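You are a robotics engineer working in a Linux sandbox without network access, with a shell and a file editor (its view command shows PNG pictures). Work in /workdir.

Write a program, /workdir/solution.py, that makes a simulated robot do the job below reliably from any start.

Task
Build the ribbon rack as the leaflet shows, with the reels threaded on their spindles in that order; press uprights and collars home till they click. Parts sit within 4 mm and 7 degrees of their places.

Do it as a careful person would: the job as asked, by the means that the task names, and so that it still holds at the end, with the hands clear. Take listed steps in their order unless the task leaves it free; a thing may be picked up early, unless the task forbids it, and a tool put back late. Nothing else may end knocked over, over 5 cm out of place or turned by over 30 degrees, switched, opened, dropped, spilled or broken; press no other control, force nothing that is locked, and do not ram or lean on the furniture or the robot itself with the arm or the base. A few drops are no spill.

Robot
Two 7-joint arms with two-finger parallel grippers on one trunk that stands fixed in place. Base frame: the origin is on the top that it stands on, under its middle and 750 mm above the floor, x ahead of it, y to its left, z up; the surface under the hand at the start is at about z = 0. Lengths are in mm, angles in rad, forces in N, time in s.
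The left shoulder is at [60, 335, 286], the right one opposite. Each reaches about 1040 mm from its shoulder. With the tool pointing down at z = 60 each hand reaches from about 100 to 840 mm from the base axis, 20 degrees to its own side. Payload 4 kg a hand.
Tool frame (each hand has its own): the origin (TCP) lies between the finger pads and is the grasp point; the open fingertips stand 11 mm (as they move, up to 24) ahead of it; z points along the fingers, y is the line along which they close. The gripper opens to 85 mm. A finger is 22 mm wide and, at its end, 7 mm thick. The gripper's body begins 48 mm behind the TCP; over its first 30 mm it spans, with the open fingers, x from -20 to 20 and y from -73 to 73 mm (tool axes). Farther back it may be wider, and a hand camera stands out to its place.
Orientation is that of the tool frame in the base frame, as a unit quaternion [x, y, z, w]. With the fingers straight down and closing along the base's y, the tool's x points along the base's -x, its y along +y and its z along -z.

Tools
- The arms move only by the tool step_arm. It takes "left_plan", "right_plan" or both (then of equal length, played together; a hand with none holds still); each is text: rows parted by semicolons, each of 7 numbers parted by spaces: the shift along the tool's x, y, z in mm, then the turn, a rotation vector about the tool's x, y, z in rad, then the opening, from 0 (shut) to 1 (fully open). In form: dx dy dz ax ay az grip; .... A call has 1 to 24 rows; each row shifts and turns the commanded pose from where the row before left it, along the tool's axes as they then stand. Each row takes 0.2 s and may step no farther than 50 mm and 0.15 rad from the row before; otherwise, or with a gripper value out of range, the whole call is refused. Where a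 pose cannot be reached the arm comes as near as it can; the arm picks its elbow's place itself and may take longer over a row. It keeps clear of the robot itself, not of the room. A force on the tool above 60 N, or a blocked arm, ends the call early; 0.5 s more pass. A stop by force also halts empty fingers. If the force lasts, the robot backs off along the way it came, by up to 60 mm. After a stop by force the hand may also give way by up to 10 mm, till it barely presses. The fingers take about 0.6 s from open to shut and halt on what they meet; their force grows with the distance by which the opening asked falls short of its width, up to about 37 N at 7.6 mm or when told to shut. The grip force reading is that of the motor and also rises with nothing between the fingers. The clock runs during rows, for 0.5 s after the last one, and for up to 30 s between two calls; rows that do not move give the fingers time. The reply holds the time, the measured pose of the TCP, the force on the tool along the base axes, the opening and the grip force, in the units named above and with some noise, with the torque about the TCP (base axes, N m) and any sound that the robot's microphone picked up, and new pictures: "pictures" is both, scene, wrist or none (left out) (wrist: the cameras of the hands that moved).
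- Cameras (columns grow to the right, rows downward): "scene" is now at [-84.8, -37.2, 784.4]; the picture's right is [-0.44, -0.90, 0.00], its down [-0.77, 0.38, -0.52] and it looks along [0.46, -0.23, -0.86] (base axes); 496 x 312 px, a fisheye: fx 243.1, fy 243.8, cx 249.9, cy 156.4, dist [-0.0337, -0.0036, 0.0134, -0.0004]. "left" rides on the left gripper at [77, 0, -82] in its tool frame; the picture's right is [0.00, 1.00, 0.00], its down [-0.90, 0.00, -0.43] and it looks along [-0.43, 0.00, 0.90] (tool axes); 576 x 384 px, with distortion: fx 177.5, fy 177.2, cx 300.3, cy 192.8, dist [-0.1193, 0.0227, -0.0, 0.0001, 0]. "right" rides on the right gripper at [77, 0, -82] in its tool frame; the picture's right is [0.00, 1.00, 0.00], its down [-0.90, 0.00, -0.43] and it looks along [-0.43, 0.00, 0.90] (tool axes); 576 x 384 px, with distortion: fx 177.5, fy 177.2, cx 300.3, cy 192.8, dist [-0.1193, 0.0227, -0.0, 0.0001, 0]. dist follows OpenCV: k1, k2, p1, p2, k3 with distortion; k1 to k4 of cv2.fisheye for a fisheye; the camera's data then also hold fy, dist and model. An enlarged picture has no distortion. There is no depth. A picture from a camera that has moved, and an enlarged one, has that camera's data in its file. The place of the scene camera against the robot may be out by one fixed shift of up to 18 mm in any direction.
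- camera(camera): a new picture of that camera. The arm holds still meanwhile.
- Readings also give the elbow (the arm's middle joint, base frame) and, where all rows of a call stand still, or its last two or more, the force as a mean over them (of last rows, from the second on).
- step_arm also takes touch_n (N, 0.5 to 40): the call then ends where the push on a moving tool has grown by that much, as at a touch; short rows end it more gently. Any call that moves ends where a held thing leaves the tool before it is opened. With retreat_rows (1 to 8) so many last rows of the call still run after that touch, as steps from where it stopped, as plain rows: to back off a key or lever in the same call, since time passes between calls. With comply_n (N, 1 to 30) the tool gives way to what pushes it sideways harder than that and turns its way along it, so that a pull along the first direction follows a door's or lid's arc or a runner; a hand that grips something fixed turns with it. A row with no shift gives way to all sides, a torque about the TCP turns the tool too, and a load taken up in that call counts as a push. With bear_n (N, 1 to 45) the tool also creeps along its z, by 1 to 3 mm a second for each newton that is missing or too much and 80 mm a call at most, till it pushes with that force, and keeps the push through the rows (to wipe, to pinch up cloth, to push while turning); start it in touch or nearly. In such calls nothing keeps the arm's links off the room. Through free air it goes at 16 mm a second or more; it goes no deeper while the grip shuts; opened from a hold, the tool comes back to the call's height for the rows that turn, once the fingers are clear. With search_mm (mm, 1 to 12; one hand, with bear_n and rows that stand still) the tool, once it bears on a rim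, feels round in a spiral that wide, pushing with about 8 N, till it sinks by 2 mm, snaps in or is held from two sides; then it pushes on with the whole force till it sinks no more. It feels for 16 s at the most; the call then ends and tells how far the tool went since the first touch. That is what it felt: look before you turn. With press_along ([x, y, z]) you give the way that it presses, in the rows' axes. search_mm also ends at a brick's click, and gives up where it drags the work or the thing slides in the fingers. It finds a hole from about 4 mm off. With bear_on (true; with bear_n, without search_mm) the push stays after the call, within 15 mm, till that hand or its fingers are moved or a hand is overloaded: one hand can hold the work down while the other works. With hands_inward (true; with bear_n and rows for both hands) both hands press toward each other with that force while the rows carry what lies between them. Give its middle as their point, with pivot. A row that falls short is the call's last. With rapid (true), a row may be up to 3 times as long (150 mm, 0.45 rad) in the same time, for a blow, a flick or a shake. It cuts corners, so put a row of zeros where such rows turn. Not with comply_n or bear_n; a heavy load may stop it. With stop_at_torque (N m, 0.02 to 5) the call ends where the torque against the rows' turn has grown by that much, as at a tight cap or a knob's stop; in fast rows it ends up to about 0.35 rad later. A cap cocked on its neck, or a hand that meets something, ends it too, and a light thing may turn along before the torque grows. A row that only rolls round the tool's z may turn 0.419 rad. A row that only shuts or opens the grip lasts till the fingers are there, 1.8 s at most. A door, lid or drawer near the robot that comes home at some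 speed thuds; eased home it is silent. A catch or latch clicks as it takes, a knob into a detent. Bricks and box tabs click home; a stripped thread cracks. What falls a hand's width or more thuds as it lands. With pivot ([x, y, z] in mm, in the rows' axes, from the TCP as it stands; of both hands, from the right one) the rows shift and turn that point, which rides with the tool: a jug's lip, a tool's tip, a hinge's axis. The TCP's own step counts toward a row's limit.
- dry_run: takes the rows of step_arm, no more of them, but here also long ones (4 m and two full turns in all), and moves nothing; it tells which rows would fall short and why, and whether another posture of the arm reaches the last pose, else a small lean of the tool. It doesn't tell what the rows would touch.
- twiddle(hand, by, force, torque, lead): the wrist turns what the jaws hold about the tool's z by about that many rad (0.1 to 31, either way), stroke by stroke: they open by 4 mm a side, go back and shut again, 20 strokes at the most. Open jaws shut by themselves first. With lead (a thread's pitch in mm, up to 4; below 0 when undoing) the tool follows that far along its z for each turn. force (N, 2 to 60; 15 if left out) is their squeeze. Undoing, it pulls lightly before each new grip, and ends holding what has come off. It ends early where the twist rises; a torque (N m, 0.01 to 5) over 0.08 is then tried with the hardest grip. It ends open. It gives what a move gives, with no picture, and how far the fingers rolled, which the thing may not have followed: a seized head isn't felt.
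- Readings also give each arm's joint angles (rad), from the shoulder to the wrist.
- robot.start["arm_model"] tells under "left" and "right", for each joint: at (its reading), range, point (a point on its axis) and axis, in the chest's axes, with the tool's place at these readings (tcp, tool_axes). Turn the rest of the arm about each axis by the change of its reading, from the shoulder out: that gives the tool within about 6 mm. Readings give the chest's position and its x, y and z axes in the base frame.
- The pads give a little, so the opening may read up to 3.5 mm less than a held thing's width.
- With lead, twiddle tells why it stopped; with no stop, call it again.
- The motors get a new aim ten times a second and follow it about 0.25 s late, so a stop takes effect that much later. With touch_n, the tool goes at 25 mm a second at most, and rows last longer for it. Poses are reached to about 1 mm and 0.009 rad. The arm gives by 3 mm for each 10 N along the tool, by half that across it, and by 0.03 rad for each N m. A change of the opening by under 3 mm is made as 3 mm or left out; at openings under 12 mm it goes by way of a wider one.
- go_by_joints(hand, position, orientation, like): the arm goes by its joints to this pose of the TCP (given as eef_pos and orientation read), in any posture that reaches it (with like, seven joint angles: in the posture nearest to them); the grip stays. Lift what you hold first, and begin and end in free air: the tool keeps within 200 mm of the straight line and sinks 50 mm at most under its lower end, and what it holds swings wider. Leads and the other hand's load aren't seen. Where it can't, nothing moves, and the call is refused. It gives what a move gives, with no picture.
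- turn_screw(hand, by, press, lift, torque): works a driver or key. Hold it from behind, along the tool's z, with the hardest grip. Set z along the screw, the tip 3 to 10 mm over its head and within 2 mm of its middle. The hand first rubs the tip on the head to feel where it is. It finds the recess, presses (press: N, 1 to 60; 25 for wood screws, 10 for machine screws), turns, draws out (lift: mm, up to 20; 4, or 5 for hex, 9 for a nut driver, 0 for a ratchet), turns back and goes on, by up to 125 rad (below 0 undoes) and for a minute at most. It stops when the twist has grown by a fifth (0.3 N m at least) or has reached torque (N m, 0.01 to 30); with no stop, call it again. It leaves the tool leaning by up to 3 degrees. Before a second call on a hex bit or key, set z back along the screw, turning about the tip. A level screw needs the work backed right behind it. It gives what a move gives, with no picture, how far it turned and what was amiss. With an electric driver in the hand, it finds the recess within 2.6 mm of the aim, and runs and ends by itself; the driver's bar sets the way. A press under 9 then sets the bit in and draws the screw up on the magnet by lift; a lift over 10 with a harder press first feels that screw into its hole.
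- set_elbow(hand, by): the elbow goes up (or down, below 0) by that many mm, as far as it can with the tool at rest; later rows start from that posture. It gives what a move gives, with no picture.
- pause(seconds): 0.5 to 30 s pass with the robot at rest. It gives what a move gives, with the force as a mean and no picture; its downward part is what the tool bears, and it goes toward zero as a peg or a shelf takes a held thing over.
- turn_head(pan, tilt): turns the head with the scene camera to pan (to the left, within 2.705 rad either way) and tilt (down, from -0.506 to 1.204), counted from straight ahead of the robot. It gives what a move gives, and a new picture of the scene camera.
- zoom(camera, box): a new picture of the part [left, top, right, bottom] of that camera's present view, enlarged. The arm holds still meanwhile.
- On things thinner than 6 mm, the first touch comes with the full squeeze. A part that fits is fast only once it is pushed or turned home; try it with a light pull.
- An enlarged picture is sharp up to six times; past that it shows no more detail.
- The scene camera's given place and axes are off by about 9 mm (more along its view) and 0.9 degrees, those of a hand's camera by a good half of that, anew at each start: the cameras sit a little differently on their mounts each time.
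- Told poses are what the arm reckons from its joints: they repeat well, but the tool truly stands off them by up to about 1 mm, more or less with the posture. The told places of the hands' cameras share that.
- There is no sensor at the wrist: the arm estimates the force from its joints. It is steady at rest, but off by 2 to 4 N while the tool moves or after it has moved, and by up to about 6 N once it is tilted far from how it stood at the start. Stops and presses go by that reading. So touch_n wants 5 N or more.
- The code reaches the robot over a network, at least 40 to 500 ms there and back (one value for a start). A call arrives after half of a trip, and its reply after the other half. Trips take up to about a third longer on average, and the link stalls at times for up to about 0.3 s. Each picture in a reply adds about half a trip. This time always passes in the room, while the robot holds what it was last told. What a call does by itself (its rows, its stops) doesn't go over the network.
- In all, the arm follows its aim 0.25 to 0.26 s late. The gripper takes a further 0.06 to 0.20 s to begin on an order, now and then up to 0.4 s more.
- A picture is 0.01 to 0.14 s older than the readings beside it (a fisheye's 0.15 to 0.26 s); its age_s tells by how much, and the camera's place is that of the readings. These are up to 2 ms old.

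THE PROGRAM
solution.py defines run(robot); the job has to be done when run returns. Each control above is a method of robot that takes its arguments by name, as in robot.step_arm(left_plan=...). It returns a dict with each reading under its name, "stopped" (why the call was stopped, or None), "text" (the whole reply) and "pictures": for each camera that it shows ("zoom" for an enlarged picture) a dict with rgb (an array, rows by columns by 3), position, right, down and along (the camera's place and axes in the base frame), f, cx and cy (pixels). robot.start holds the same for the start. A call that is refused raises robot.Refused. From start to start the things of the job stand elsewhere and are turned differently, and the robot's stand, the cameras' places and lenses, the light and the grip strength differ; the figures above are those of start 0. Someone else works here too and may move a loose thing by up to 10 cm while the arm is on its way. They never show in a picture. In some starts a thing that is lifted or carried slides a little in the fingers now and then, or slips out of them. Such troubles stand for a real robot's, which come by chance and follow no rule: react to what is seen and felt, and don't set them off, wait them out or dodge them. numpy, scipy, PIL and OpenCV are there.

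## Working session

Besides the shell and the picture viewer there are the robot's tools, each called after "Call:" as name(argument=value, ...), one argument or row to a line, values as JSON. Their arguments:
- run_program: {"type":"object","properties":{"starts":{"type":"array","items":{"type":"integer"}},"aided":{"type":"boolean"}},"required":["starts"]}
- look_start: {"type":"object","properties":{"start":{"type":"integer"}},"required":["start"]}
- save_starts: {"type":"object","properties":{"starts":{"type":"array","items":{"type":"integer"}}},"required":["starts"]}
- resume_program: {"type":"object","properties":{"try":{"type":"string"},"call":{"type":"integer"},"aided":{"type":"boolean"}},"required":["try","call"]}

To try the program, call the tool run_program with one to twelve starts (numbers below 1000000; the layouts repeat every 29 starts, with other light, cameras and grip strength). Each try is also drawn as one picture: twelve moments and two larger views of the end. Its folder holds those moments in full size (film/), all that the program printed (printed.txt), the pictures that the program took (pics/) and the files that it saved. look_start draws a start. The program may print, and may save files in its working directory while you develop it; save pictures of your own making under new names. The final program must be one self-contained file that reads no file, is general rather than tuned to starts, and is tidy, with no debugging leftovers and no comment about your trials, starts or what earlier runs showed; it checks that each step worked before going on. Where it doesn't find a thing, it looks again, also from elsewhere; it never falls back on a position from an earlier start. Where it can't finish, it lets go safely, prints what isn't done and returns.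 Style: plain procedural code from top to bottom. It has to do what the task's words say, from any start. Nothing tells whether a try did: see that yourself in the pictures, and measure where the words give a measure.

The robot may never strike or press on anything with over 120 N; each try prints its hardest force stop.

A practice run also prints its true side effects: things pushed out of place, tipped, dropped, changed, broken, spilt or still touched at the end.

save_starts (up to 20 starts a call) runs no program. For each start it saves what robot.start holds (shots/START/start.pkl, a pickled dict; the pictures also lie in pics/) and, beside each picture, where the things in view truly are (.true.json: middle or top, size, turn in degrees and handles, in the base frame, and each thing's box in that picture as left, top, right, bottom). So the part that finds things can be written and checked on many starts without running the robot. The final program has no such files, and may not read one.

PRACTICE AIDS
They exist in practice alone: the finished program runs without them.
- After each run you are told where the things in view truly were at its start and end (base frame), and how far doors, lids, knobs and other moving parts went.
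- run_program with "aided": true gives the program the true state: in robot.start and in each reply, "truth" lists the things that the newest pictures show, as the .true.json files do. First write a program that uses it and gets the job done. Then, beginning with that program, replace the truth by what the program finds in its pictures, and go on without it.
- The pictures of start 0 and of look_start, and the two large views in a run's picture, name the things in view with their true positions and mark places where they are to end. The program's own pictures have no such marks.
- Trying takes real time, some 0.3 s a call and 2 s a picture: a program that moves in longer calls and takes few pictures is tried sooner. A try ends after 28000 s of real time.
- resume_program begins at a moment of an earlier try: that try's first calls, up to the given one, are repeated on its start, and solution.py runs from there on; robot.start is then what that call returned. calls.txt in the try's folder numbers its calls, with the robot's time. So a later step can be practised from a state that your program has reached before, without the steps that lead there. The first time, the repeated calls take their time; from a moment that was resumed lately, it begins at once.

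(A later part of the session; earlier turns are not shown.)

```bash
cd /workdir && cat src/da_survey.py src/db_search.py src/e_handle.py
```

```text
# ---------------------------------------------------------------- finding things

def on_plane(view, spots, height):
    """Where the rays through these pixels meet the level plane at this height."""
    eye = eye_pose(view)
    rays = np.c_[(np.reshape(spots, (-1, 2)) - view['centre']) / view['f'], np.ones(np.size(spots) // 2)] @ eye[:3, :3].T
    return eye[:3, 3] + rays * (height - eye[2, 3]) / np.minimum(rays[:, 2:], -0.2)


def matches(view, shape, turns, height, scale, count, apart):
    """The best matches of the shape's outline from above, turned in each of these ways, at this height in the view."""
    rows, columns = view['rgb'].shape[:2]
    corners = on_plane(view, [(0, 0), (columns, 0), (0, rows), (columns, rows)], height)[:, :2]
    low, high = np.maximum(corners.min(0), WORK_AREA[0]), np.minimum(corners.max(0), WORK_AREA[1])
    grid = np.stack(np.meshgrid(np.arange(low[0], high[0], scale), np.arange(low[1], high[1], scale), height), -1)[:, :, 0]
    few = grid[::4, ::4]
    seen = in_sight(view, few.reshape(-1, 3)).reshape(few.shape[:2]).astype(np.float32)
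    field = edge_field(sample(view['rgb'], pixels(view, grid)), 1.0) * cv2.resize(seen, grid.shape[1::-1])[..., None]
    best, best_turn = np.full(grid.shape[:2], -1.0, np.float32), np.zeros(grid.shape[:2], int)
    for i, frame in enumerate(turns):
        edges = edges_from(1e4 * Z, shape, frame)
        spots = np.round(placed(frame, edges[:, :3])[:, :2] / scale).astype(int)
        along = unit(edges[:, 3:] @ frame[:2, :3].T)
        half = np.abs(spots).max(0)
        kernel = np.zeros((*(2 * half[::-1] + 1), 2), np.float32)
        np.add.at(kernel, tuple((spots + half).T[::-1]), across_doubled(along) / len(edges))
        score = sum(cv2.filter2D(field[..., k], -1, kernel[..., k], borderType=cv2.BORDER_CONSTANT) for k in (0, 1))
        best_turn[score > best] = i
        best = np.maximum(best, score)
    size = 2 * int(apart / scale) + 1
    peaks = np.argwhere(best >= cv2.dilate(best, np.ones((size, size))))
    peaks = peaks[np.argsort(-best[tuple(peaks.T)])[:count]]
    return [(float(best[r, c]), shifted(turns[best_turn[r, c]], grid[r, c] * (1, 1, 0))) for r, c in peaks]


def find_flat(kind, views, height, yaws, spins=(0,)):
    """Adds the best match for a large flat thing that lies apart from the known ones. Returns the view that shows it."""
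    found = [(0.55, None, None)]
    for view in views:
        for _, frame in matches(view, shape_of(kind), [spun(Z, yaw) for yaw in yaws], height, 3.0, 4, 30):
            for spin in spins if all(gap(frame, part['pose'])[0] > 150 for part in PARTS.values()) else ():
                part = new_part(kind, kind, frame @ spun(Z, spin))
                part['pose'], share = fit(part, [view], freedom((20, 20, 8), (1, 1, 5)), 6.0)
                seen = len(edges_in(view, part, part['pose'])) / len(part['shape']['edges'])
                found.append((share * seen ** 0.3, view, part['pose']))
    _, view, frame = max(found, key=lambda each: each[0])
    if view is not None:
        if kind == 'base':
            strips = [placed(frame, line((-70, y, BASE_TOP + 1), (70, y, BASE_TOP + 1))[:, :3]) for y in (-82, 82)]
            front, back = (np.median(sample(view['rgb'], pixels(view, strip)), axis=0) for strip in strips)
            frame = frame if front[1] / front[0] > back[1] / back[0] else frame @ spun(Z, 180)
        add_part(kind, kind, pose(frame[:3, 3] * (1, 1, 0)) @ spun(Z, yaw_of(frame)))
    return view


def bench_axes():
    """Midway between tray and mat, with x from the tray to the mat."""
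    tray, mat = PARTS['tray']['pose'][:3, 3], PARTS['mat']['pose'][:3, 3]
    return pose((tray + mat) / 2 * (1, 1, 0)) @ spun(Z, np.degrees(np.arctan2(mat[1] - tray[1], mat[0] - tray[0])))


def find_leaflet(views):
    """The leaflet's easel, where there is one, stands between the work and the robot."""
    bench, found = bench_axes(), []
    part = new_part('leaflet', 'leaflet', bench @ pose((0, 220, 0)))
    guesses = [bench @ pose((x, y, 0)) @ spun(Z, yaw)
               for x in range(-150, 151, 6) for y in range(160, 300, 4) for yaw in range(-12, 13, 2)]
    for view in views:
        found.append(best_fit(part, [view], freedom((20, 20, 5), (1, 1, 3)), best_guesses(part, [view], guesses, 4.0, 5, 12), 8.0))
    frame, share = max(found, key=lambda each: each[1])
    if share > 0.45:
        add_part('leaflet', 'leaflet', frame)


def look_down(spot, regions, height=HIGH, margin=0):
    """Pictures of regions (sets of points), taken from above the spot, with the hand at this height or higher."""
    for height in np.arange(height, HIGH + 1, 30):
        goal = lookout(spot[:3, 3], (height + 82) / np.cos(np.radians(9)), yaw_of(spot) - 90, 9)
        stretch = {hand: np.linalg.norm(placed(goal, (0, 0, -309)) - STATE['shoulders'][hand]) for hand in HANDS}
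        for hand in sorted(HANDS, key=lambda hand: abs(stretch[hand] - 560)):
            if stretch[hand] < 730 and clearance([goal], 85) > 20:
                park(other_hand(hand))
                if HANDS[hand]['grip'] < 1:
                    set_opening(hand, 85)
                if travel(hand, goal):
                    return [snap(hand, region, margin) for region in regions]
    return []


def tile(spot, y, width, depth):
    return placed(spot, block(-width / 2, width / 2, y - depth / 2, y + depth / 2, 10, 10))


def find_bench():
    """Finds base, tray, mat and leaflet, from more and more places. Returns the pictures."""
    views = []
    for spots in (((480, -230), (450, 130)), ((560, -80), (330, 60)), ((330, -300), (500, 330))):
        for x, y in spots:
            spot = pose((x, y, 0)) @ spun(Z, 90)
            views += look_down(spot, [tile(spot, 0, 800, 530)])
        for kind, height, most, spins in (('base', BASE_TOP, 180, (0, 180)), ('tray', MAT_TOP, 180, (0, 180)), ('mat', MAT_TOP, 90, (0,))):
            if kind not in PARTS and find_flat(kind, views, height, range(0, most, 2), spins) is None:
                break
        else:
            find_leaflet(views)
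            return views
    raise Trouble('base, tray and mat were not all found')


def look_round(again):
    """Pictures of the whole bench; each time again they are taken from other places."""
    x, y = ((0, 0), (70, 40), (-70, -40), (-20, 90))[again % 4]
    spots = [bench_axes() @ pose((along + x, y, 0)) for along in (-360, -160, 110, 300)]
    if gap(HANDS['left']['aim'], bench_axes())[0] < gap(HANDS['right']['aim'], bench_axes())[0]:
        spots.reverse()
    return [view for spot in spots for view in look_down(spot, [tile(spot, y, 430, 286) for y in (-110, 110)])]
def settled(part, ray):
    """The part's pose, slid along the line of sight till it rests on the table or on other parts."""
    skin = placed(part['pose'], part['shape']['skin'])

    def free(up):
        moves = [up * ray + (x, y, 0) for x in (0, -4, 4) for y in (0, -4, 4)]
        return skin[:, 2].min() + up > 0 and any(all(distance_to(other, skin + move) > 0 for other in PARTS.values() if other is not part) for move in moves)

    was_free = free(0)
    for up in np.arange(0, 14, 0.5) * (-1 if was_free else 1):
        if free(up) != was_free:
            return shifted(part['pose'], up * ray)
    return part['pose']


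def colour_of(view, part):
    """Hue, saturation and brightness."""
    middle = middle_of(part['shape'])
    points = placed(part['pose'], middle + 0.75 * (part['shape']['skin'] - middle))
    rgb = np.median(sample(view['rgb'], pixels(view, points)), axis=0)
    return cv2.cvtColor(np.float32([[rgb]]) / 255, cv2.COLOR_RGB2HSV)[0, 0]


def colour_gap(colour, kind):
    if kind not in COLOURS:
        return 0.0
    chroma = [saturation * np.exp(1j * np.radians(hue)) for hue, saturation, _ in (colour, COLOURS[kind])]
    return np.hypot(abs(chroma[0] - chroma[1]), 0.4 * (colour[2] - COLOURS[kind][2]))


def sightings(kind, views, on_side, height, count):
    """What may be loose parts of this kind, with their middles at about this height."""
    shape = shape_of(kind)
    sides = (90, -90) if kind == 'upright' else (90,)
    turns = [spun(Z, yaw) @ spun(Y, side) for side in sides for yaw in range(0, 360, 3)] if on_side else [pose()]
    turns = [each @ pose(-middle_of(shape)) for each in turns]
    top, scale = 0 if on_side else shape['high'][2], 2.5 if kind == 'upright' else 1.5
    rough = [(score, shifted(frame, height * Z), view) for view in views
             for score, frame in matches(view, shape, turns, height + top, scale, count, 20)]
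    taken = [placed(part['pose'], middle_of(part['shape'])) for part in PARTS.values() if part['on'] is None and is_small(part)]
    found = []
    for _, frame, view in sorted(rough, key=lambda each: -each[0]):
        middle = placed(frame, middle_of(shape))
        if len(found) < count and all(np.hypot(*(middle - other)[:2]) > 15 for other in taken):
            taken.append(middle)
            part = new_part('sighting', kind, frame)
            ray = line_of_sight(view, part)
            part['pose'], share = fit_loose(part, [view], ray)
            seen = len(edges_in(view, part, part['pose'])) / len(edges_from(eye_pose(view)[:3, 3], shape, part['pose']))
            found.append({'share': share * seen ** 0.2, 'colour': colour_of(view, part), 'ray': ray, 'rough': frame,
                          'part': part, 'view': view})
    return found


def look_closely(part, ray):
    """Fits a part to two close pictures from either side. Returns whether they bear out its shape and colour."""
    spot = pose(placed(part['pose'], middle_of(part['shape'])) * (1, 1, 0), bench_axes()[:3, :3])
    views = [view for x, y in ((-80, 50), (80, 10)) for view in look_down(spot @ pose((x, y, 0)), [outline_of(part)], 200, 25)]
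    if not views:
        return False
    part['pose'] = fit_loose(part, views, ray)[0]
    check_part(part, views)
    merits = [fit(part, [view], freedom(2, 0.5), 2.0)[1] - colour_gap(colour_of(view, part), part['kind']) for view in views]
    return np.mean(merits) > GOOD_FIT - 0.1


def search(kinds, views, on_side, height):
    """Looks for the lost parts of these kinds, which have about the same shape, and tells them apart by colour."""
    lost = [part for part in LOST.values() if part['kind'] in kinds]
    found = sightings(lost[0]['kind'], views, on_side, height, len(lost) + 5) if lost else []
    while lost and found:
        merit = np.array([[each['share'] - colour_gap(each['colour'], part['kind']) for each in found] for part in lost])
        i, j = np.unravel_index(merit.argmax(), merit.shape)
        part, sighting = lost[i], found.pop(j)
        if merit[i, j] < 0.4:
            break
        if part['kind'] in UPPER_REELS + LOWER_REELS and not on_side:
            top = sighting['part']['pose'] @ pose(sighting['part']['shape']['high'] * Z)
            part['pose'] = top @ pose(-part['shape']['high'] * Z)
            part['pose'] = settled(part, sighting['ray'])
            sure = merit[i, j] > GOOD_FIT and check_part(part, [sighting['view']])
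        else:
            part['pose'] = sighting['rough']
            sure = look_closely(part, sighting['ray'])
        if sure:
            find(lost.pop(i), settled(part, sighting['ray']), None)


def is_shown(part, views, reach=8.0):
    """Whether the views that see most of the part bear it out; its pose is put right where it has clearly moved."""
    counts = [len(edges_in(view, part, part['pose'])) * view['f'] for view in views]
    for i in np.argsort(counts)[:-4:-1]:
        frame, share = refit(part, [views[i]], reach) if counts[i] > 0.4 * max(counts) else (None, 0)
        if share > GOOD_FIT and colour_gap(colour_of(views[i], dict(part, pose=frame)), part['kind']) < 0.3:
            corners = outline_of(part)
            if np.abs(outline_of(dict(part, pose=frame)) - corners)[:, :2].max() > 6:
                move_part(part, frame)
            return True
    return False


def take_stock():
    """Looks over the whole bench: which parts are still where they were, and where the others are."""
    views = look_round(STATE['rounds'])
    STATE['rounds'] += 1
    for part in list(PARTS.values()):
        bare = not any(other['on'] is part for other in PARTS.values())
        if part['kind'] in ('base', 'rack', 'tray', 'mat') and not is_shown(part, views):
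            is_shown(part, views, 110)
        elif is_small(part) and bare and part['on'] in (None, PARTS['tray']) and not is_shown(part, views):
            lose(part)
    for part in list(LOST.values()):
        for on, seat in part.pop('seats', ()):
            part.update(pose=on['pose'] @ seat, on=on)
            if is_shown(part, views) and gap(part['pose'], on['pose'] @ seat)[0] < 10:
                find(part, part['pose'], on)
                break
            part['on'] = None
    search(['upright'], views, True, 22)
    for roll in ROLLS:
        search([roll], views, True, 32)
    search(UPPER_REELS + LOWER_REELS, views, False, 18)
    for kind, on_side, height in (('spindle', True, 16), ('bar', True, 15), ('collar', False, 11)):
        search([kind], views, on_side, height)
# ---------------------------------------------------------------- choosing grips

def round_grip(part, height, pitch, beyond):
    """Fingers across a round part at this height, pitched off its axis, with the tips so far beyond that axis."""
    return pose((0, 0, height)) @ downward(0, pitch) @ pose((0, 0, beyond - fingertip(grip_width(part))))


def grips_of(part):
    """Ways to hold the part: cost, and the tool's pose in the part's axes."""
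    kind = part['kind']
    if kind == 'upright':
        return [(cost, pose((0, 18, 66)) @ downward(yaw)) for cost, yaw in ((0, 90), (6, -90))]
    if is_disc(part) and abs(part['pose'][2, 2]) < 0.7:
        return [(pitch / 10, round_grip(part, 0, pitch, 3)) for pitch in (35, 45, 55)]
    if is_disc(part):
        best, depth = 0 if kind == 'collar' else 27, part['shape']['high'][2] - 1.5
        return [(abs(pitch - best) / 2 + less ** 2, round_grip(part, 0, pitch, (depth - less - 11 * np.sin(lean)) / np.cos(lean)))
                for pitch, lean in ((0, 0), (14, 0.244), (27, 0.471)) for less in (0, 1.5, 3)
                if depth - less - 11 * np.sin(lean) > -1]
    heights, pitches, depths = {
        'spindle': ({50: 0, 75: 1, 105: 4}, {-55: 0, 55: 2, -72: 3, 72: 4}, {8: 0, 5: 2, 2: 6}),
        'bar': ({0: 0, -22: 3, 22: 3, -40: 6, 40: 6}, {60: 1, 90: 0, 120: 1}, {6: 0, 4: 2, 2.5: 5}),
    }.get(kind, ({72: 0, 82: 2, 94: 4}, {72: 0, 60: 1, 85: 2, 52: 3, 45: 4}, {10: 0, 7: 3}))
    return [(heights[height] + pitches[pitch] + depths[depth], round_grip(part, height, pitch, depth))
            for height, pitch, depth in product(heights, pitches, depths)]


def spins_of(part, step):
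    """The turns that leave the part as it is."""
    flips = (0, 180) if is_disc(part) or part['kind'] == 'bar' else (0,)
    angles = (0,) if part['kind'] == 'upright' else range(0, 360, step)
    return [spun(Z, angle) @ spun(X, flip) for flip in flips for angle in angles]


def awkwardness(hand, tool):
    """A cost for stretching far and for leaning the tool; infinite where the pose is out of the question."""
    stretch = np.linalg.norm(placed(tool, (0, 0, -309)) - STATE['shoulders'][hand])
    lean = angle_between(tool[:3, 2], -Z)
    return np.inf if stretch > 726 or lean > 88 else (max(0, stretch - 660) / 20) ** 2 + lean / 20


def tightness(room):
    return np.inf if room < 1 else max(0, 7 - room) ** 2


def backed(tool, by):
    return tool @ pose((0, 0, -by))


def ways_to_take(hand, part, grip):
    """Tool poses with this grip on the part, each with its cost."""
    ways, width = [], grip_width(part)
    for spin in spins_of(part, 15 if abs(part['pose'][2, 2]) > 0.7 else 8):
        tool = part['pose'] @ spin @ grip
        cost = awkwardness(hand, tool) + gap(HANDS[hand]['aim'], tool)[1] / 90
        if cost < np.inf:
            cost += tightness(min(clearance([tool, shifted(tool, 20 * Z)], width, None, [part['name']], 7),
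                                  clearance([backed(tool, d) for d in (0, 12, 35, 70)], width + SPARE_OPENING, None, [part['name']], 7)))
        if cost < np.inf:
            ways.append((cost, tool))
    return sorted(ways, key=lambda way: way[0])


def way_in(tool, place, step=3.0):
    """The tool's path from the entry above a place down to this pose, at which the part sits in it."""
    stops = [shifted(tool, place['on']['pose'][:3, :3] @ offset) for offset in place['way']] + [tool]
    return stops[:1] + [frame for a, b in zip(stops, stops[1:]) for frame in between(a, b, step)]


def way_out(tool, place):
    return [backed(tool, d) for d in range(10, 70, 10)] if place['seat'][2, 2] < 0.5 else way_in(tool, place, 12)[-2::-1]


def ways_to_put(hand, part, in_hand, place):
    """Tool poses that put the part in its place, with any spin about its axis, each with its cost."""
    ways, width = [], grip_width(part)
    for spin in spins_of(part, 15 if place['seat'][2, 2] > 0.5 else 5):
        tool = place['on']['pose'] @ place['seat'] @ spin @ inverse(in_hand)
        cost = awkwardness(hand, tool) + awkwardness(hand, shifted(tool, place['way'][0][2] * Z)) / 4
        if cost < np.inf:
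            room = clearance([tool] + way_out(tool, place)[::2], width + RELEASE_OPENING, None, [part['name']], 7)
            cost += tightness(room if room < 1 else clearance(way_in(tool, place, 12), width, None, [part['name']], room))
        if cost < np.inf:
            ways.append((cost, tool))
    return sorted(ways, key=lambda way: way[0])


def lookout_for(tool, place):
    """Beside the entry, so that the held part does not hide its place from the camera."""
    return shifted(way_in(tool, place, 1e3)[0], -place['aside'] * unit(tool[:3, 0] * (1, 1, 0)))


def can_carry(hand, joints, start, tool, place, opening, load):
    found = route(hand, joints, start, lookout_for(tool, place), opening, load)
    return found is not None and follow(hand, found[1], way_in(tool, place, 30)) is not None


def choose_grip(part, place, hands):
    """The hand and its pose on the part that get the part to its place with the most room and ease."""
    width, arrivals = grip_width(part), {}
    queue = [(8 * rank + cost + 3, hand, grip, None, None) for rank, hand in enumerate(hands) for cost, grip in grips_of(part)]
    for _ in range(500):
        if not queue:
            break
        queue.sort(key=lambda option: -option[0])
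        cost, hand, grip, take, put = queue.pop()
        if take is None:
            takes = ways_to_take(hand, part, grip)[:8]
            puts = ways_to_put(hand, part, inverse(grip), place)[:6] if takes else []
            queue += [(cost - 3 + a + b + gap(take, put)[1] / 90, hand, grip, take, put) for a, take in takes for b, put in puts]
            continue
        lifted, key = shifted(take, LIFT * Z), (hand, take.tobytes())
        if key not in arrivals:
            found = route(hand, reading(hand, 'joint angles'), HANDS[hand]['aim'], backed(take, 70), width + SPARE_OPENING, None)
            arrivals[key] = found and follow(hand, found[1], between(backed(take, 70), take) + between(take, lifted))
        if arrivals[key] is not None:
            part['hand'] = hand
            fits = can_carry(hand, arrivals[key], lifted, put, place, width, (part['shape'], inverse(grip)))
            del part['hand']
            if fits:
                return hand, inverse(part['pose']) @ take
    raise NoWay(f"there is no way to get the {part['name']} to its place")
```

```bash
cd /workdir && cat src/f_steps.py src/g_main.py src/z_dev.py
```

```text
# ---------------------------------------------------------------- taking and putting

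def place_on(on, seat, way, entered, aside=0, click=False):
    """A seat in another part, the way to it, and from how far above the seat on a part counts as being in."""
    return {'on': on, 'seat': seat, 'way': way, 'entered': entered, 'aside': aside, 'click': click, 'clicks': STATE['clicks']}


def free_places(part):
    """Places on the bench where the part can lie in a handy way: the roomiest and nearest first."""
    lying = (pose() if is_disc(part) else spun(Y, 95 if part['kind'] == 'spindle' else 90)) @ pose(-middle_of(part['shape']))
    lying = shifted(lying, (MAT_TOP + 1 - placed(lying, part['shape']['skin'])[:, 2].min()) * Z)
    hole, width, places = placed(PARTS['tray']['pose'] @ stand_seats()[0], (0, 0, 0)), grip_width(part), []
    grip = pose(middle_of(part['shape'])) @ round_grip(part, 0, 0 if is_disc(part) else -90, 0)
    for x, y, yaw in product(range(-390, 360, 25), range(-110, 101, 25), range(0, 360, 45)):
        frame = bench_axes() @ pose((x, y, 0)) @ spun(Z, yaw) @ lying
        room = clearance([shifted(frame @ grip, 8 * Z)], width + SPARE_OPENING, (part['shape'], inverse(grip)), [part['name']], 30)
        if room > 10 and distance_to(dict(part, pose=frame), [hole], 60) > 55:
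            places.append((np.hypot(*(frame[:2, 3] - (centre_of(part)[:2] + hole[:2]) / 2)) / 15 - room, frame))
    return [frame for _, frame in sorted(places, key=lambda place: place[0])]


def approach(part, place, hands):
    """Brings an open hand close to the part, and measures where that lies. Returns the hand and its grip."""
    for _ in range(3):
        hand, grip = choose_grip(part, place, hands)
        planned = part['pose'] @ grip
        park(other_hand(hand))
        set_opening(hand, grip_width(part) + SPARE_OPENING)
        if not travel(hand, backed(planned, 70)):
            raise Trouble(f"there is no way to the {part['name']}")
        if not check_part(part, [snap_part(hand, part)]):
            raise Trouble(f"the {part['name']} is not where it was")
        distance, angle = gap(planned, part['pose'] @ grip)
        if distance < 4 and angle < 4:
            break
    return hand, grip


def pick_up(part, place, hands):
    """Takes the part so that it can go to its place. Returns the hand."""
    hand, grip = approach(part, place, hands)
    tool = part['pose'] @ grip
    go_straight(hand, backed(tool, 35))
    left = feel_to(hand, tool)
    if left > 5:
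        go_straight(hand, backed(tool, 70))
        raise Trouble(f"something is in the way of the {part['name']}")
    if left > 1:
        tool = backed(tool, left + 0.5)
        go_straight(hand, tool)
    set_opening(hand, 0)
    if not grips(hand, part):
        set_opening(hand, grip_width(part) + SPARE_OPENING)
        go_straight(hand, backed(tool, 70))
        raise Trouble(f"the fingers missed the {part['name']}")
    HANDS[hand]['held'] = part
    seats = [] if part['on'] is None else [(part['on'], inverse(part['on']['pose']) @ part['pose'])]
    part.update(hand=hand, in_hand=inverse(tool) @ part['pose'], on=None, taken_from=(part['pose'], part['on']),
                seats=seats + [(place['on'], place['seat'])])
    go_straight(hand, shifted(tool, LIFT * Z), 6)
    return hand


def let_go(hand, on):
    part = HANDS[hand]['held']
    set_opening(hand, grip_width(part) + RELEASE_OPENING)
    HANDS[hand]['held'] = None
    del part['hand']
    part['on'] = on


def carry_to(hand, place):
    """Carries the held part to the entry of its place. Returns the tool's pose with the part home."""
    part, width = HANDS[hand]['held'], grip_width(HANDS[hand]['held'])
    ways = ways_to_put(hand, part, part['in_hand'], place)
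    for _, tool in sorted(ways, key=lambda way: way[0] + gap(HANDS[hand]['aim'], way[1])[1] / 90):
        if can_carry(hand, reading(hand, 'joint angles'), HANDS[hand]['aim'], tool, place, width, load_of(hand)):
            travel(hand, lookout_for(tool, place))
            return tool
    raise Trouble(f"there is no way to carry the {part['name']}")


def line_up(hand, place):
    """Carries the held part to its place and measures both. Returns the tool's pose with the part home."""
    part = HANDS[hand]['held']
    for _ in range(3):
        tool = carry_to(hand, place)
        seat = inverse(place['on']['pose']) @ tool @ part['in_hand']
        if not check_held(hand):
            raise Trouble(f"the {part['name']} lies badly in the fingers")
        if not check_part(place['on'], [snap_part(hand, place['on'])]):
            raise Trouble(f"the {place['on']['name']} is not where it was")
        measured = place['on']['pose'] @ seat @ inverse(part['in_hand'])
        if gap(measured, tool)[0] < 6 and gap(measured, tool)[1] < 4:
            break
    return measured


def lower_into(hand, tool, place):
    """Lowers the held part into its place, and feels for the hole if it meets the rim. Returns whether it is in."""
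    state, path = HANDS[hand], way_in(tool, place)

    def short():
        return reading(hand, 'eef_pos')[2] - tool[2, 3]

    go_exactly(hand, path[0])
    play(hand, path[1:], touch_n=6)
    if short() > place['entered']:
        play(hand, [frame for frame in path if frame[2, 3] < state['aim'][2, 3]] or path[-1:], touch_n=11)
    before = np.inf
    while place['entered'] < short() < before - 2:
        before = short()
        play(hand, [state['aim']] * 3, bear_n=9, search_mm=4, press_along=(-state['aim'][2, :3]).tolist())
        state['aim'] = shifted(tool_pose(hand), -max(0, reading(hand, 'wrist_force')[2]) / 2 * Z)
        feel_to(hand, shifted(state['aim'], -short() * Z), 9)
    if short() > place['entered']:
        play(hand, [frame for frame in path[::-1] if frame[2, 3] > tool[2, 3] + short() + 2] or path[:1])
        return False
    return True


def press(hand, most):
    """Pushes down harder and harder, till it clicks or up to this force."""
    start, clicks = tool_pose(hand), STATE['clicks']
    aim = HANDS[hand]['aim']
    for _ in range(14):
        aim = shifted(aim, -np.clip((most + 2 - reading(hand, 'wrist_force')[2]) / 2, 1, 4) * Z)
        if play(hand, between(HANDS[hand]['aim'], aim, 2.5) + [aim]) or STATE['clicks'] > clicks:
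            break
        if reading(hand, 'wrist_force')[2] > most or reading(hand, 'eef_pos')[2] < start[2, 3] - 10:
            break
    go_straight(hand, shifted(HANDS[hand]['aim'], (reading(hand, 'eef_pos')[2] - HANDS[hand]['aim'][2, 3]) * Z), 6)


def press_from_above(hand, part):
    """Presses a part home with the fingertips on top of it."""
    if part['kind'] == 'upright':
        opening, spot = 0, pose((0, LOWER_NOTCH[0] - 1, 58))
    else:
        opening, spot = 12, pose((0, 0, 5))
    tool = pointed(pose(placed(part['pose'] @ spot, (0, 0, fingertip(opening))), HANDS[hand]['aim'][:3, :3]), -Z)
    rise(hand, 30)
    set_opening(hand, opening)
    if travel(hand, shifted(tool, 25 * Z)):
        if feel_to(hand, shifted(tool, -3 * Z)) < 14:
            press(hand, 52)
        go_straight(hand, shifted(tool, 30 * Z))


def carry(part, place, hands):
    """Takes the part to its place and lets go of it there. Returns the hand."""
    hand = pick_up(part, place, hands)
    if not any(lower_into(hand, line_up(hand, place), place) for _ in range(3)):
        raise Trouble(f"the {part['name']} does not go in")
    if part['kind'] == 'upright' and STATE['clicks'] == place['clicks']:
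        press(hand, 22)
    let_go(hand, place['on'])
    part['pose'] = place['on']['pose'] @ place['seat']
    play(hand, way_out(HANDS[hand]['aim'], place))
    if not place['click'] and not (check_part(part, [snap_part(hand, part)]) and sits_in(part, place)):
        part['on'] = None
        raise Trouble(f"the {part['name']} does not sit right")
    return hand


def put(part, place, hands):
    """Gets the part into its place, and makes sure by the click or by a look that it sits there."""
    if part['on'] is not place['on'] or not (place['click'] or sits_in(part, place)):
        hands = [carry(part, place, hands)] * 2
    for hand in hands:
        if place['click'] and STATE['clicks'] == place['clicks']:
            park(other_hand(hand))
            press_from_above(hand, part)
    if place['click'] and STATE['clicks'] == place['clicks']:
        raise Trouble(f"the {part['name']} did not click")
    return part


def sits_in(part, place):
    seat = place['on']['pose'] @ place['seat']
    return gap(part['pose'], seat)[0] < 5 and angle_between(part['pose'][:3, 2], seat[:3, 2]) < 6


def set_down(hand):
    """Lowers the held part till it rests, lets go of it, and draws the hand away."""
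    part = HANDS[hand]['held']
    skin = placed(part['pose'], part['shape']['skin'])
    goal = shifted(HANDS[hand]['aim'], -max(0, (skin[:, 2] - ground_under(skin)).min() + 2) * Z)
    if feel_to(hand, goal) > 5:
        feel_to(hand, goal, 10)
    let_go(hand, None)
    play(hand, between(HANDS[hand]['aim'], backed(HANDS[hand]['aim'], 70)))


def lay_aside(part):
    """Lays the part on a free place of the bench."""
    for frame in free_places(part)[:60:3]:
        place = place_on(PARTS['tray'], inverse(PARTS['tray']['pose']) @ frame, [(0, 0, LIFT)], LIFT)
        try:
            hand = pick_up(part, place, ('right', 'left'))
        except NoWay:
            continue
        carry_to(hand, place)
        set_down(hand)
        part['pose'] = settled(part, Z)
        return
    raise NoWay(f"there is no way to lay the {part['name']} aside")


def make_way(part):
    """Lays the part where it is easier to take; if it is hemmed in, a neighbour goes instead."""
    skin = placed(part['pose'], part['shape']['skin'])
    loose = [other for other in PARTS.values() if other is not part and other['on'] is None and is_small(other)]
    for each in [part] + sorted(loose, key=lambda other: distance_to(other, skin, 60))[:3]:
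        if any(ways_to_take(hand, each, grip) for _, grip in grips_of(each) for hand in HANDS):
            return lay_aside(each)
    raise Trouble(f"the {part['name']} cannot be taken")


def put_back(hand):
    """Sets the held part down where it was taken from, or else right below, and draws the hand away."""
    part = HANDS[hand]['held']
    frame, on = part['taken_from']
    tool = frame @ inverse(part['in_hand'])
    if travel(hand, shifted(tool, LIFT * Z)):
        lower_into(hand, tool, place_on(PARTS['tray'], frame, [(0, 0, LIFT)], LIFT if on is None else 6))
    set_down(hand)
    part['on'] = on if gap(part['pose'], frame)[0] < 6 else None


def free_hands():
    """Sets down what the hands hold, and takes them up out of the work."""
    for hand, state in HANDS.items():
        for _ in range(2):
            try:
                if state['held'] is not None:
                    put_back(hand)
                rise(hand, 200 - state['aim'][2, 3])
                break
            except Trouble as trouble:
                print(f'While clearing the hands: {trouble}.')


def attempt(step, *details):
    """Does the step, and takes stock anew whenever that goes wrong. Returns what the step returns."""
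    for _ in range(6):
        try:
            return step(*details)
        except Trouble as trouble:
            print(f'Looking again: {trouble}.')
            free_hands()
            take_stock()
    return step(*details)


def fill(place, names, hands):
    """Puts one of these like parts in the place, making way for that if need be. Returns the part."""
    known = [PARTS[name] for name in names if name in PARTS]
    if not known:
        raise Trouble(f'the {names[0]} is not to be seen')
    seat = place['on']['pose'] @ place['seat']
    for part in [part for part in known if part['on'] is place['on'] and gap(part['pose'], seat)[0] < 20] or known:
        try:
            return put(part, place, hands)
        except NoWay:
            continue
    make_way(known[0])
    return put(known[0], place, hands)
# ---------------------------------------------------------------- the job

def begin(robot):
    start = robot.start
    STATE.update(robot=robot, reply=start, chest=np.array(start['chest position']), clicks=0, rounds=0,
                 arms={hand: {key: np.array(value) for key, value in model.items()} for hand, model in start['arm_model'].items()})
    STATE['shoulders'] = {hand: STATE['chest'] + model['point'][1] for hand, model in STATE['arms'].items()}
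    for hand in ('left', 'right'):
        lens = start['pictures'][hand]
        HANDS[hand] = {'aim': tool_pose(hand), 'axes': tool_pose(hand)[:3, :3], 'grip': 1.0, 'held': None, 'lens': lens,
                       'correction': np.eye(4), 'mount': inverse(tool_pose(hand)) @ camera_of(lens)}


def get_bearings():
    """Finds the large things, and learns from the base how the cameras sit on the hands."""
    for hand in HANDS:
        rise(hand, HIGH - HANDS[hand]['aim'][2, 3])
        park(hand)
    views = find_bench()
    tray = PARTS['tray']
    for i in (0, 1):
        add_part(f'upright {i + 1}', 'upright', tray['pose'] @ pose((*HOLDER_SLOTS[i], HOLDER_TOP)), tray)
        add_part(f'spindle {i + 1}', 'spindle', tray['pose'] @ stand_seats()[i], tray)
    for name in (*UPPER_REELS, *LOWER_REELS, 'bar', 'collar 1', 'collar 2'):
        lose(new_part(name, name.split()[0], pose()))
    LOST['bar']['seats'] = [(tray, pose(CRADLE) @ spun(Y, 90))]
    for hand in ('left', 'right'):
        park(other_hand(hand))
        calibrate(hand)
    for name in ('tray', 'mat', 'leaflet'):
        if name in PARTS:
            move_part(PARTS[name], refit(PARTS[name], views, 16)[0])


def join(name, members):
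    """From now on these parts count as one, which lies as the first of them does."""
    for member in members:
        del PARTS[member['name']]
    return add_part(name, name, members[0]['pose'], members[0]['on'])


def remaining(kind):
    return [name for name, part in (*PARTS.items(), *LOST.items()) if part['kind'] == kind]


def set_uprights():
    base = PARTS['base']
    uprights = [attempt(fill, place_on(base, seat, [(0, 0, 22)], 9, click=True), [f'upright {number}'], ('right', 'left'))
                for number, seat in zip((1, 2), upright_seats()[::-1])]
    join('rack', [base, *uprights])


def stand_spindle():
    """Stands a spindle in the stand's inner hole, with room all round it, and returns it."""
    tray = PARTS['tray']
    place = place_on(tray, stand_seats()[0], [(0, 0, 26)], 6)
    foot = placed(tray['pose'] @ place['seat'], (0, 0, 30))
    names = sorted(remaining('spindle'), key=lambda name: distance_to(PARTS[name], [foot], 500) if name in PARTS else 1e3)
    spindle = fill(place, names[:1], ('right', 'left'))
    for part in list(PARTS.values()):
        skin = placed(part['pose'], part['shape']['skin'])
        if part is not spindle and is_small(part) and distance_to(spindle, skin[skin[:, 2] > STAND_TOP + 8], 70) < 65:
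            lay_aside(part)
    return spindle


def make_roll(name):
    """Threads the reels on a spindle and locks them with a collar."""
    spindle = attempt(stand_spindle)
    members = [spindle]
    for colour in ROLLS[name]:
        depth = SPINDLE_TIP - reel_seat(colour)[2, 3] + reel_width(colour) / 2
        place = place_on(spindle, shifted(reel_seat(colour), 2 * Z), [(0, 0, depth + 7)], 4, aside=55)
        members.append(attempt(fill, place, [colour], ('left', 'right')))
        members[-1]['pose'] = spindle['pose'] @ reel_seat(colour)
    place = place_on(spindle, pose((0, 0, SHOULDER + 5)), [(0, 0, 34)], 15, aside=40, click=True)
    join(name, [*members, attempt(fill, place, remaining('collar'), ('right', 'left'))])


def lay_in_rack(name):
    notch, middle, way = {'upper roll': (UPPER_NOTCH, 74.6, [(0, 0, 40)]),
                          'lower roll': (LOWER_NOTCH, 74.6, [(0, -14, 55), (0, 0, 6)]),
                          'bar': (BAR_NOTCH, 0, [(0, -10, 40), (0, 0, 6)])}[name]
    attempt(fill, place_on(PARTS['rack'], notch_seat(notch, middle), way, 4), [name], ('right', 'left'))


def run(robot):
    begin(robot)
    to_do = ['uprights', *ROLLS, 'bar']
    try:
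        get_bearings()
        take_stock()
        while to_do:
            if to_do[0] == 'uprights':
                set_uprights()
            else:
                if to_do[0] in ROLLS:
                    make_roll(to_do[0])
                lay_in_rack(to_do[0])
            del to_do[0]
        print('The rack is built.')
    except (Trouble, robot.Refused) as trouble:
        print(f"Stopped, because {trouble}. Not done: {', '.join(to_do)}.")
    free_hands()
    for hand in HANDS:
        park(hand)


# ================================================================ development only
import pickle, time, traceback, os
np.set_printoptions(precision=1, suppress=True, linewidth=200)
LOG = []; SHEET = []; CASES = []; CALLS = [0]
def log(*a): LOG.append(f"[{CALLS[0]} t{STATE['reply']['t']}] " + ' '.join(str(x) for x in a))
class Counting:
    def __init__(s, r): s.r = r; s.start = r.start; s.Refused = r.Refused
    def __getattr__(s, n):
        def f(**k):
            CALLS[0] += 1; r = getattr(s.r, n)(**k)
            if 'left_eef_pos' in r:
                h = k.get('hand') or ('left' if 'left_plan' in k else 'right')
                snd = [l for l in r['text'].split('\n') if not l.startswith(('t:', 'left', 'right', 'chest', 'head'))]
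                opts = {a: b for a, b in k.items() if 'plan' not in a and a != 'hand'} if n == 'step_arm' else ''
                LOG.append(f"  {CALLS[0]} {n} {h} {k.get(h+'_plan','').count(';')+1}r {opts or ''} t{r['t']} p{r[h+'_eef_pos']} e{np.array(r[h+'_eef_pos'])-HANDS[h]['aim'][:3,3]} F{r[h+'_wrist_force']} w{r[h+'_gripper_width']} q{np.array(r[h+'_joint angles'])} {' '.join(snd)[:200]}")
            return r
        return f
def draw(view, part, frame, text):
    im = np.ascontiguousarray(np.clip(view['rgb'], 0, 255).astype(np.uint8))
    for u, v in pixels(view, placed(frame, edges_in(view, part, frame)[:, :3])): cv2.circle(im, (int(u * 16), int(v * 16)), 14, (0, 255, 0), -1, cv2.LINE_AA, 4)
    cv2.putText(im, text, (3, 15), 0, 0.5, (0, 255, 255), 1)
    return im
def state_now():
    return {'PARTS': {n: {k: (v['name'] if k == 'on' and v else v) for k, v in p.items() if k not in ('shape', 'taken_from', 'seats')} for n, p in PARTS.items()},
            'HANDS': {h: {k: (v['name'] if k == 'held' and v else v) for k, v in s.items() if k != 'lens'} for h, s in HANDS.items()},
            'arms': STATE['arms'], 'shoulders': STATE['shoulders'], 'chest': STATE['chest'], 'calls': CALLS[0],
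            'reply': {k: v for k, v in STATE['reply'].items() if k not in ('pictures', 'truth', 'arm_model')}}
PICS = []
def keep_case(tag, name=None, views=()):
    ids = []
    for v in views:
        if 'id' not in v:
            v['id'] = len(PICS); PICS.append(dict(v, rgb=cv2.imencode('.png', np.clip(v['rgb'] + .5, 0, 255).astype(np.uint8))[1]))
        ids.append(v['id'])
    CASES.append(dict(state_now(), tag=tag, name=name, views=ids)); return len(CASES) - 1
def note(n, tag, part, before, frame, share, views):
    m = move_between(before, frame)
    text = f"{len(SHEET)} k{n} c{CALLS[0]} {tag} {part['name']} {share:.2f} d{m[:3]} r{np.degrees(m[3:])}"
    log('fit', text, 'at', frame[:3, 3])
    view = max(views, key=lambda v: len(edges_in(v, part, frame)))
    SHEET.append(cv2.imencode('.jpg', draw(view, part, frame, text)[..., ::-1], [1, 88])[1])
_refit, _check_held, _best_fit, _look_round, _find_bench, _choose_grip, _fit_camera = refit, check_held, best_fit, look_round, find_bench, choose_grip, fit_camera
LAST = {}
def best_fit(part, views, *a, **k):
    LAST['fit'] = r = _best_fit(part, views, *a, **k); LAST['views'] = views; return r
def refit(part, views, *a):
    n = keep_case('refit', part['name'], views); r = _refit(part, views, *a); note(n, 'rest', part, part['pose'], *r, views); return r
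def check_held(hand):
    part = HANDS[hand]['held']; before = part['pose']; state = state_now(); r = _check_held(hand)
    n = keep_case('held', part['name'], LAST['views']); CASES[n].update(state); note(n, 'held', part, before, *LAST['fit'], LAST['views']); return r
def look_round(*a):
    r = _look_round(*a); log('look_round case', keep_case('round', None, r), len(r)); return r
def find_bench():
    r = _find_bench(); log('bench case', keep_case('bench', None, r), {n: (p['pose'][:2, 3], round(yaw_of(p['pose']))) for n, p in PARTS.items()}); return r
def fit_camera(hand, part, views):
    n = keep_case('camera', hand, views); r = _fit_camera(hand, part, views); m = move_between(np.eye(4), HANDS[hand]['correction']); log('camera', n, hand, r, m[:3], np.degrees(m[3:]) * 10); return r
def choose_grip(part, place, hands):
    n = keep_case('grip', part['name']); CASES[n]['place'] = dict(place, on=place['on']['name']); t = time.process_time()
    h, g = _choose_grip(part, place, hands); log('grip case', n, part['name'], h, 'pitch', round(angle_between(g[:3, 2], -Z)), 'z', round(g[2, 3]), 'cpu', round(time.process_time() - t, 1)); return h, g
_look_closely, _look_down, _take_stock = look_closely, look_down, take_stock
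def look_down(*a):
    r = _look_down(*a); LAST['down'] = LAST.get('down', []) + r; return r
def look_closely(part, ray):
    LAST['down'] = []; before = part['pose']; state = state_now(); r = _look_closely(part, ray)
    n = keep_case('close', part['name'], LAST['down']); CASES[n].update(state, ray=ray, before=before, kind=part['kind'])
    for v in LAST['down']: note(n, 'close', part, before, part['pose'], fit(part, [v], freedom(2, 0.5), 2.0)[1], [v]); log('colour', colour_of(v, part) * (1, 100, 100))
    log('close', part['name'], r, len(LAST['down'])); return r
def take_stock():
    _take_stock(); log('stock', keep_case('stock'), 'LOST', list(LOST), {n: (placed(p['pose'], middle_of(p['shape'])).round().tolist(), round(angle_between(p['pose'][:3, 2], Z))) for n, p in PARTS.items() if is_small(p)})
_init = Trouble.__init__
def _logged(s, *a): log('TROUBLE', *a); _init(s, *a)
Trouble.__init__ = _logged
_run = globals().get('run')
def run(robot):
    robot = Counting(robot); t0 = time.time()
    try: dev(robot)
    except Exception:
        print(traceback.format_exc()[-600:]); print('\n'.join(l[:200] for l in LOG[-2:]))
    finally:
        print('cpu', round(time.process_time()))
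        open('log.txt', 'w').write('\n'.join(LOG)); pickle.dump(SHEET, open('sheet.pkl', 'wb')); pickle.dump((CASES, PICS), open('cases.pkl', 'wb'))
```

```bash
cd /workdir && cat fk.py offc.py mk.py lg.sh sh2.py ed.py t15.py dev.py; ls runs | tail -30
```

```text
"""offline kinematic run of the flow from a 'stock' case (no physics, perfect vision)"""
exec(open('/workdir/offc.py').read())
import copy
class Fake:
    class Refused(Exception): pass
    def go_by_joints(s,hand,position,orientation,like):
        goal=pose(position,Rotation.from_quat(orientation).as_matrix())
        sg=np.ones(7)
        q=ik(hand,np.array(like,float),[goal])
        setq(hand,q,goal);return STATE['reply']
def ik(hand,joints,path):
    for goal in path:
        for _ in range(60):
            tool,J,pts=arm_at(hand,joints)
            e=np.r_[goal[:3,3]-tool[:3,3],300*turn_of(goal[:3,:3]@tool[:3,:3].T)]
            if np.linalg.norm(e)<1: break
            st=J.T@np.linalg.solve(J@J.T+4*np.eye(6),e);joints=joints+st*min(1,0.2/np.abs(st).max())
        else: OUT.append(f'!!IK {hand} {goal[:3,3]}')
    return joints
def setq(hand,q,goal):
    r=STATE['reply'];r[hand+'_joint angles']=q;r[hand+'_eef_pos']=goal[:3,3].copy();r[hand+'_orientation']=Rotation.from_matrix(goal[:3,:3]).as_quat()
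    r['stopped']=None;r['text']='';r[hand+'_wrist_force']=[0,0,0]
OUT=[];ROWS=[0]
def play(hand,path,**o):
    s=HANDS[hand];setq(hand,ik(hand,reading(hand,'joint angles'),path),path[-1]);s['aim']=path[-1];ROWS[0]+=len(path)+4
    STATE['reply'][hand+'_gripper_width']=85*s['grip'] if s['grip']>0 or s['held'] is None else grip_width(s['held'])
    take_reply(STATE['reply'])
def grips(hand,part): return True
def snap_part(*a): return None
def check_part(*a): return True
def check_held(*a): return True
def press(hand,most): STATE['clicks']+=1
def take_stock(): raise Stop()
class Stop(Exception): pass
_cg=choose_grip
def choose_grip(part,place,hands):
    t=time.process_time();h,g=_cg(part,place,hands);OUT.append(f"{part['name']}:{h[0]}{round(angle_between(g[:3,2],-Z))}"+(f'({time.process_time()-t:.0f}s)' if time.process_time()-t>3 else ''));return h,g
def first_stock(run):
    load(run);restore(cases('stock')[0]);STATE['reply']=dict(STATE['reply']);STATE['robot']=Fake();LOST.clear();OUT.clear();ROWS[0]=0
def flow(run,prep=None):
    first_stock(run)
    if prep: prep()
    try:
        set_uprights()
        for n in ROLLS: make_roll(n);lay_in_rack(n)
        lay_in_rack('bar');r='OK'
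    except Stop: r='FAIL'
    except Trouble as e: r='FAIL '+str(e)
    print(run,r,ROWS[0]//5,'s',' '.join(OUT),flush=True)
if __name__=='__main__' and 'fk.py' in sys.argv[0]:
    for run in sys.argv[1:]: flow(run)
def end_state(run):
    P,H,S=pickle.load(open(f'/tmp/end_{run}.pkl','rb'));restore(dict(S,PARTS=P,HANDS=H,views=[]));STATE.update(S,robot=Fake())
def blockers(path,opening,ignore=()):
    P=dict(PARTS);r={}
    for n,p in P.items():
        if n in ignore: continue
        PARTS.clear();PARTS[n]=p;v=clearance(path,opening,None,[],7)
        if v<7:r[n]=round(float(v),1)
    PARTS.clear();PARTS.update(P);return r
def why_take(name,hand,which=None):
    p=PARTS[name];w=grip_width(p)
    for i,(c,g) in enumerate(grips_of(p)):
      if which is None or i in which:
        for spin in spins_of(p,15):
            t=p['pose']@spin@g
            if t[2,2]<-0.8: print(i,t[:3,3].round(),t[:3,2].round(2),round(yaw_of(t)),round(awkwardness(hand,t),1),blockers([t,shifted(t,20*Z)],w,[name]),blockers([backed(t,d) for d in (0,12,35,70)],w+12,[name]))
def grip_case(run,i):
    load(run);c=CASES[i];restore(c);STATE.update(reply=dict(STATE['reply']),robot=Fake())
    return PARTS[c['name']],dict(c['place'],on=PARTS[c['place']['on']])
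def why(part,place,hands=('right','left'),n=3):
    print(part['name'],centre_of(part).round(),part['pose'][:3,2].round(2))
    for hand in hands:
        for c,g in grips_of(part):
            T=ways_to_take(hand,part,g)
            if not T: continue
            P=ways_to_put(hand,part,inverse(g),place);r=[]
            for a,take in T[:n]:
                f=route(hand,reading(hand,'joint angles'),HANDS[hand]['aim'],backed(take,70),grip_width(part)+12,None)
                q=f and follow(hand,f[1],between(backed(take,70),take)+between(take,shifted(take,30*Z)))
                if q is None: r.append('noroute' if not f else 'nofollow');continue
                part['hand']=hand;r.append(''.join('Y' if can_carry(hand,q,shifted(take,30*Z),put,place,grip_width(part),(part['shape'],inverse(g))) else 'n' for _,put in P[:6]));del part['hand']
            print(hand[0],c,g[:3,3].round(),round(angle_between(g[:3,2],-Z)),len(T),len(P),r)
exec(open('/workdir/off.py').read())
def load(run):
    global CASES,PICS
    CASES,PICS=pickle.load(open(glob.glob(f'/workdir/runs/{run}*')[0]+'/cases.pkl','rb'))
    return CASES
def restore(c):
    PARTS.clear();HANDS.clear()
    STATE.update(arms=c['arms'],shoulders=c['shoulders'],chest=c['chest'],reply=c['reply'],clicks=0)
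    for n,p in c['PARTS'].items(): PARTS[n]=dict(p,shape=shape_of(p['kind']))
    for p in PARTS.values(): p['on']=PARTS.get(p['on'])
    for h,s in c['HANDS'].items(): HANDS[h]=dict(s,held=PARTS.get(s['held']))
    return [dict(PICS[i],rgb=cv2.imdecode(PICS[i]['rgb'],1).astype(np.float32)) for i in c['views']]
def cases(tag): return [c for c in CASES if c['tag']==tag]
import sys,glob
# mk.py devfile | final
fs=sorted(glob.glob('src/[a-z]*_*.py'))
if sys.argv[1]=='final': s='\n\n'.join(open(f).read() for f in fs[:-1])
else: s='\n\n'.join(open(f).read() for f in fs)+'\n'+open(sys.argv[1]).read()
open('solution.py','w').write(s); compile(s,'s','exec'); print(len(s.splitlines()),'lines',[f[4:] for f in fs])
#!/bin/bash
# lg.sh run from to
cut -c1-330 runs/$1/log.txt | sed -e 's/ q\[[^]]*\]//' -e 's/the force on the tool changed by as much as was asked.*/TOUCH/' -e "s/, 'press_along.*}/}/" -e 's/step_arm //' -e 's/stopped in row/st/' -e 's/(\(left\|right\) hand)//' | awk -v a=$2 -v b=$3 '{n=$1; gsub(/\[/,"",n); if(n+0>=a && n+0<=b) print}'
import sys,pickle,cv2,numpy as np,glob
# sh2.py cols scale run:idx,idx ...
cols=int(sys.argv[1]);sc=float(sys.argv[2]);ims=[]
for a in sys.argv[3:]:
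    r,idx=a.split(':');S=pickle.load(open(glob.glob(f'runs/{r}')[0]+'/sheet.pkl','rb'))
    ims+=[cv2.resize(cv2.imdecode(S[int(i)],1),(int(576*sc),int(384*sc)),interpolation=cv2.INTER_AREA if sc<1 else cv2.INTER_CUBIC) for i in idx.split(',')]
while len(ims)%cols: ims.append(ims[0]*0)
cv2.imwrite('/tmp/m.png',np.vstack([np.hstack(ims[i:i+cols]) for i in range(0,len(ims),cols)]))
def sub(f,a,b,n=1):
    f='/workdir/src/'+f if '/' not in f else f
    s=open(f).read(); assert s.count(a)==n,(f,a,s.count(a)); open(f,'w').write(s.replace(a,b))
"""offline first take_stock with the recorded pictures, then the kinematic flow"""
exec(open('/workdir/fk.py').read())
G={};exec(open('/workdir/src/d_look.py').read(),globals().copy() if 0 else G) if 0 else None
import re
def real(name,file):
    s=open('/workdir/src/'+file).read();m=re.search(r'^def '+name+r'\(.*?(?=^def |\Z)',s,re.S|re.M);exec(m.group(0),globals())
stub=check_part,take_stock
for run in sys.argv[1:]:
    load(run);first=cases('stock')[0]['calls']
    close=[v for c in cases('close') if c['calls']<=first for v in restore(c)]
    V=restore(cases('round')[0]);STATE.update(reply=dict(STATE['reply']),robot=Fake(),rounds=0);LOST.clear();OUT.clear();ROWS[0]=0
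    for name in (*UPPER_REELS, *LOWER_REELS, 'bar', 'collar 1', 'collar 2'): lose(new_part(name, name.split()[0], pose()))
    LOST['bar']['seats'] = [(PARTS['tray'], pose(CRADLE) @ spun(Y, 90))]
    look_round=lambda a:V
    def look_down(spot,regions,*a):
        d=[np.linalg.norm(v['tool'][:2,3]-lookout(spot[:3,3],282,yaw_of(spot)-90,9)[:2,3]) for v in close]
        return [close[np.argmin(d)]] if min(d)<25 else []
    real('check_part','d_look.py');real('take_stock','db_search.py');t=time.time();take_stock();check_part,take_stock=stub
    print(run,round(time.time()-t),list(LOST),{n:(*centre_of(p).round().astype(int).tolist(),round(angle_between(p['pose'][:3,2],Z))) for n,p in PARTS.items() if is_small(p) and 'upr' not in n})
    try:
        set_uprights()
        for n in ROLLS: make_roll(n);lay_in_rack(n)
        lay_in_rack('bar');r='OK'
    except Stop: r='FAIL'
    print(run,r,ROWS[0]//5,'s',' '.join(OUT),flush=True)
    pickle.dump(({n:{k:(v['name'] if k=='on' and v else v) for k,v in p.items() if k in('name','kind','pose','on')} for n,p in PARTS.items()},{h:dict(s,held=None) for h,s in HANDS.items()},{k:v for k,v in STATE.items() if k!='robot'}),open(f'/tmp/end_{run}.pkl','wb'))
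def dev(robot):
    _run(robot)
013_start0
014_start0
015_start0
016_start10
016_start11
016_start13
016_start6
017_start12
017_start14
017_start16
017_start18
017_start19
017_start3
017_start4
018_start11
018_start12
018_start18
018_start3
018_start4
018_start6
019_start1
019_start10
019_start13
019_start14
019_start2
019_start3
019_start5
019_start7
019_start8
019_start9
```

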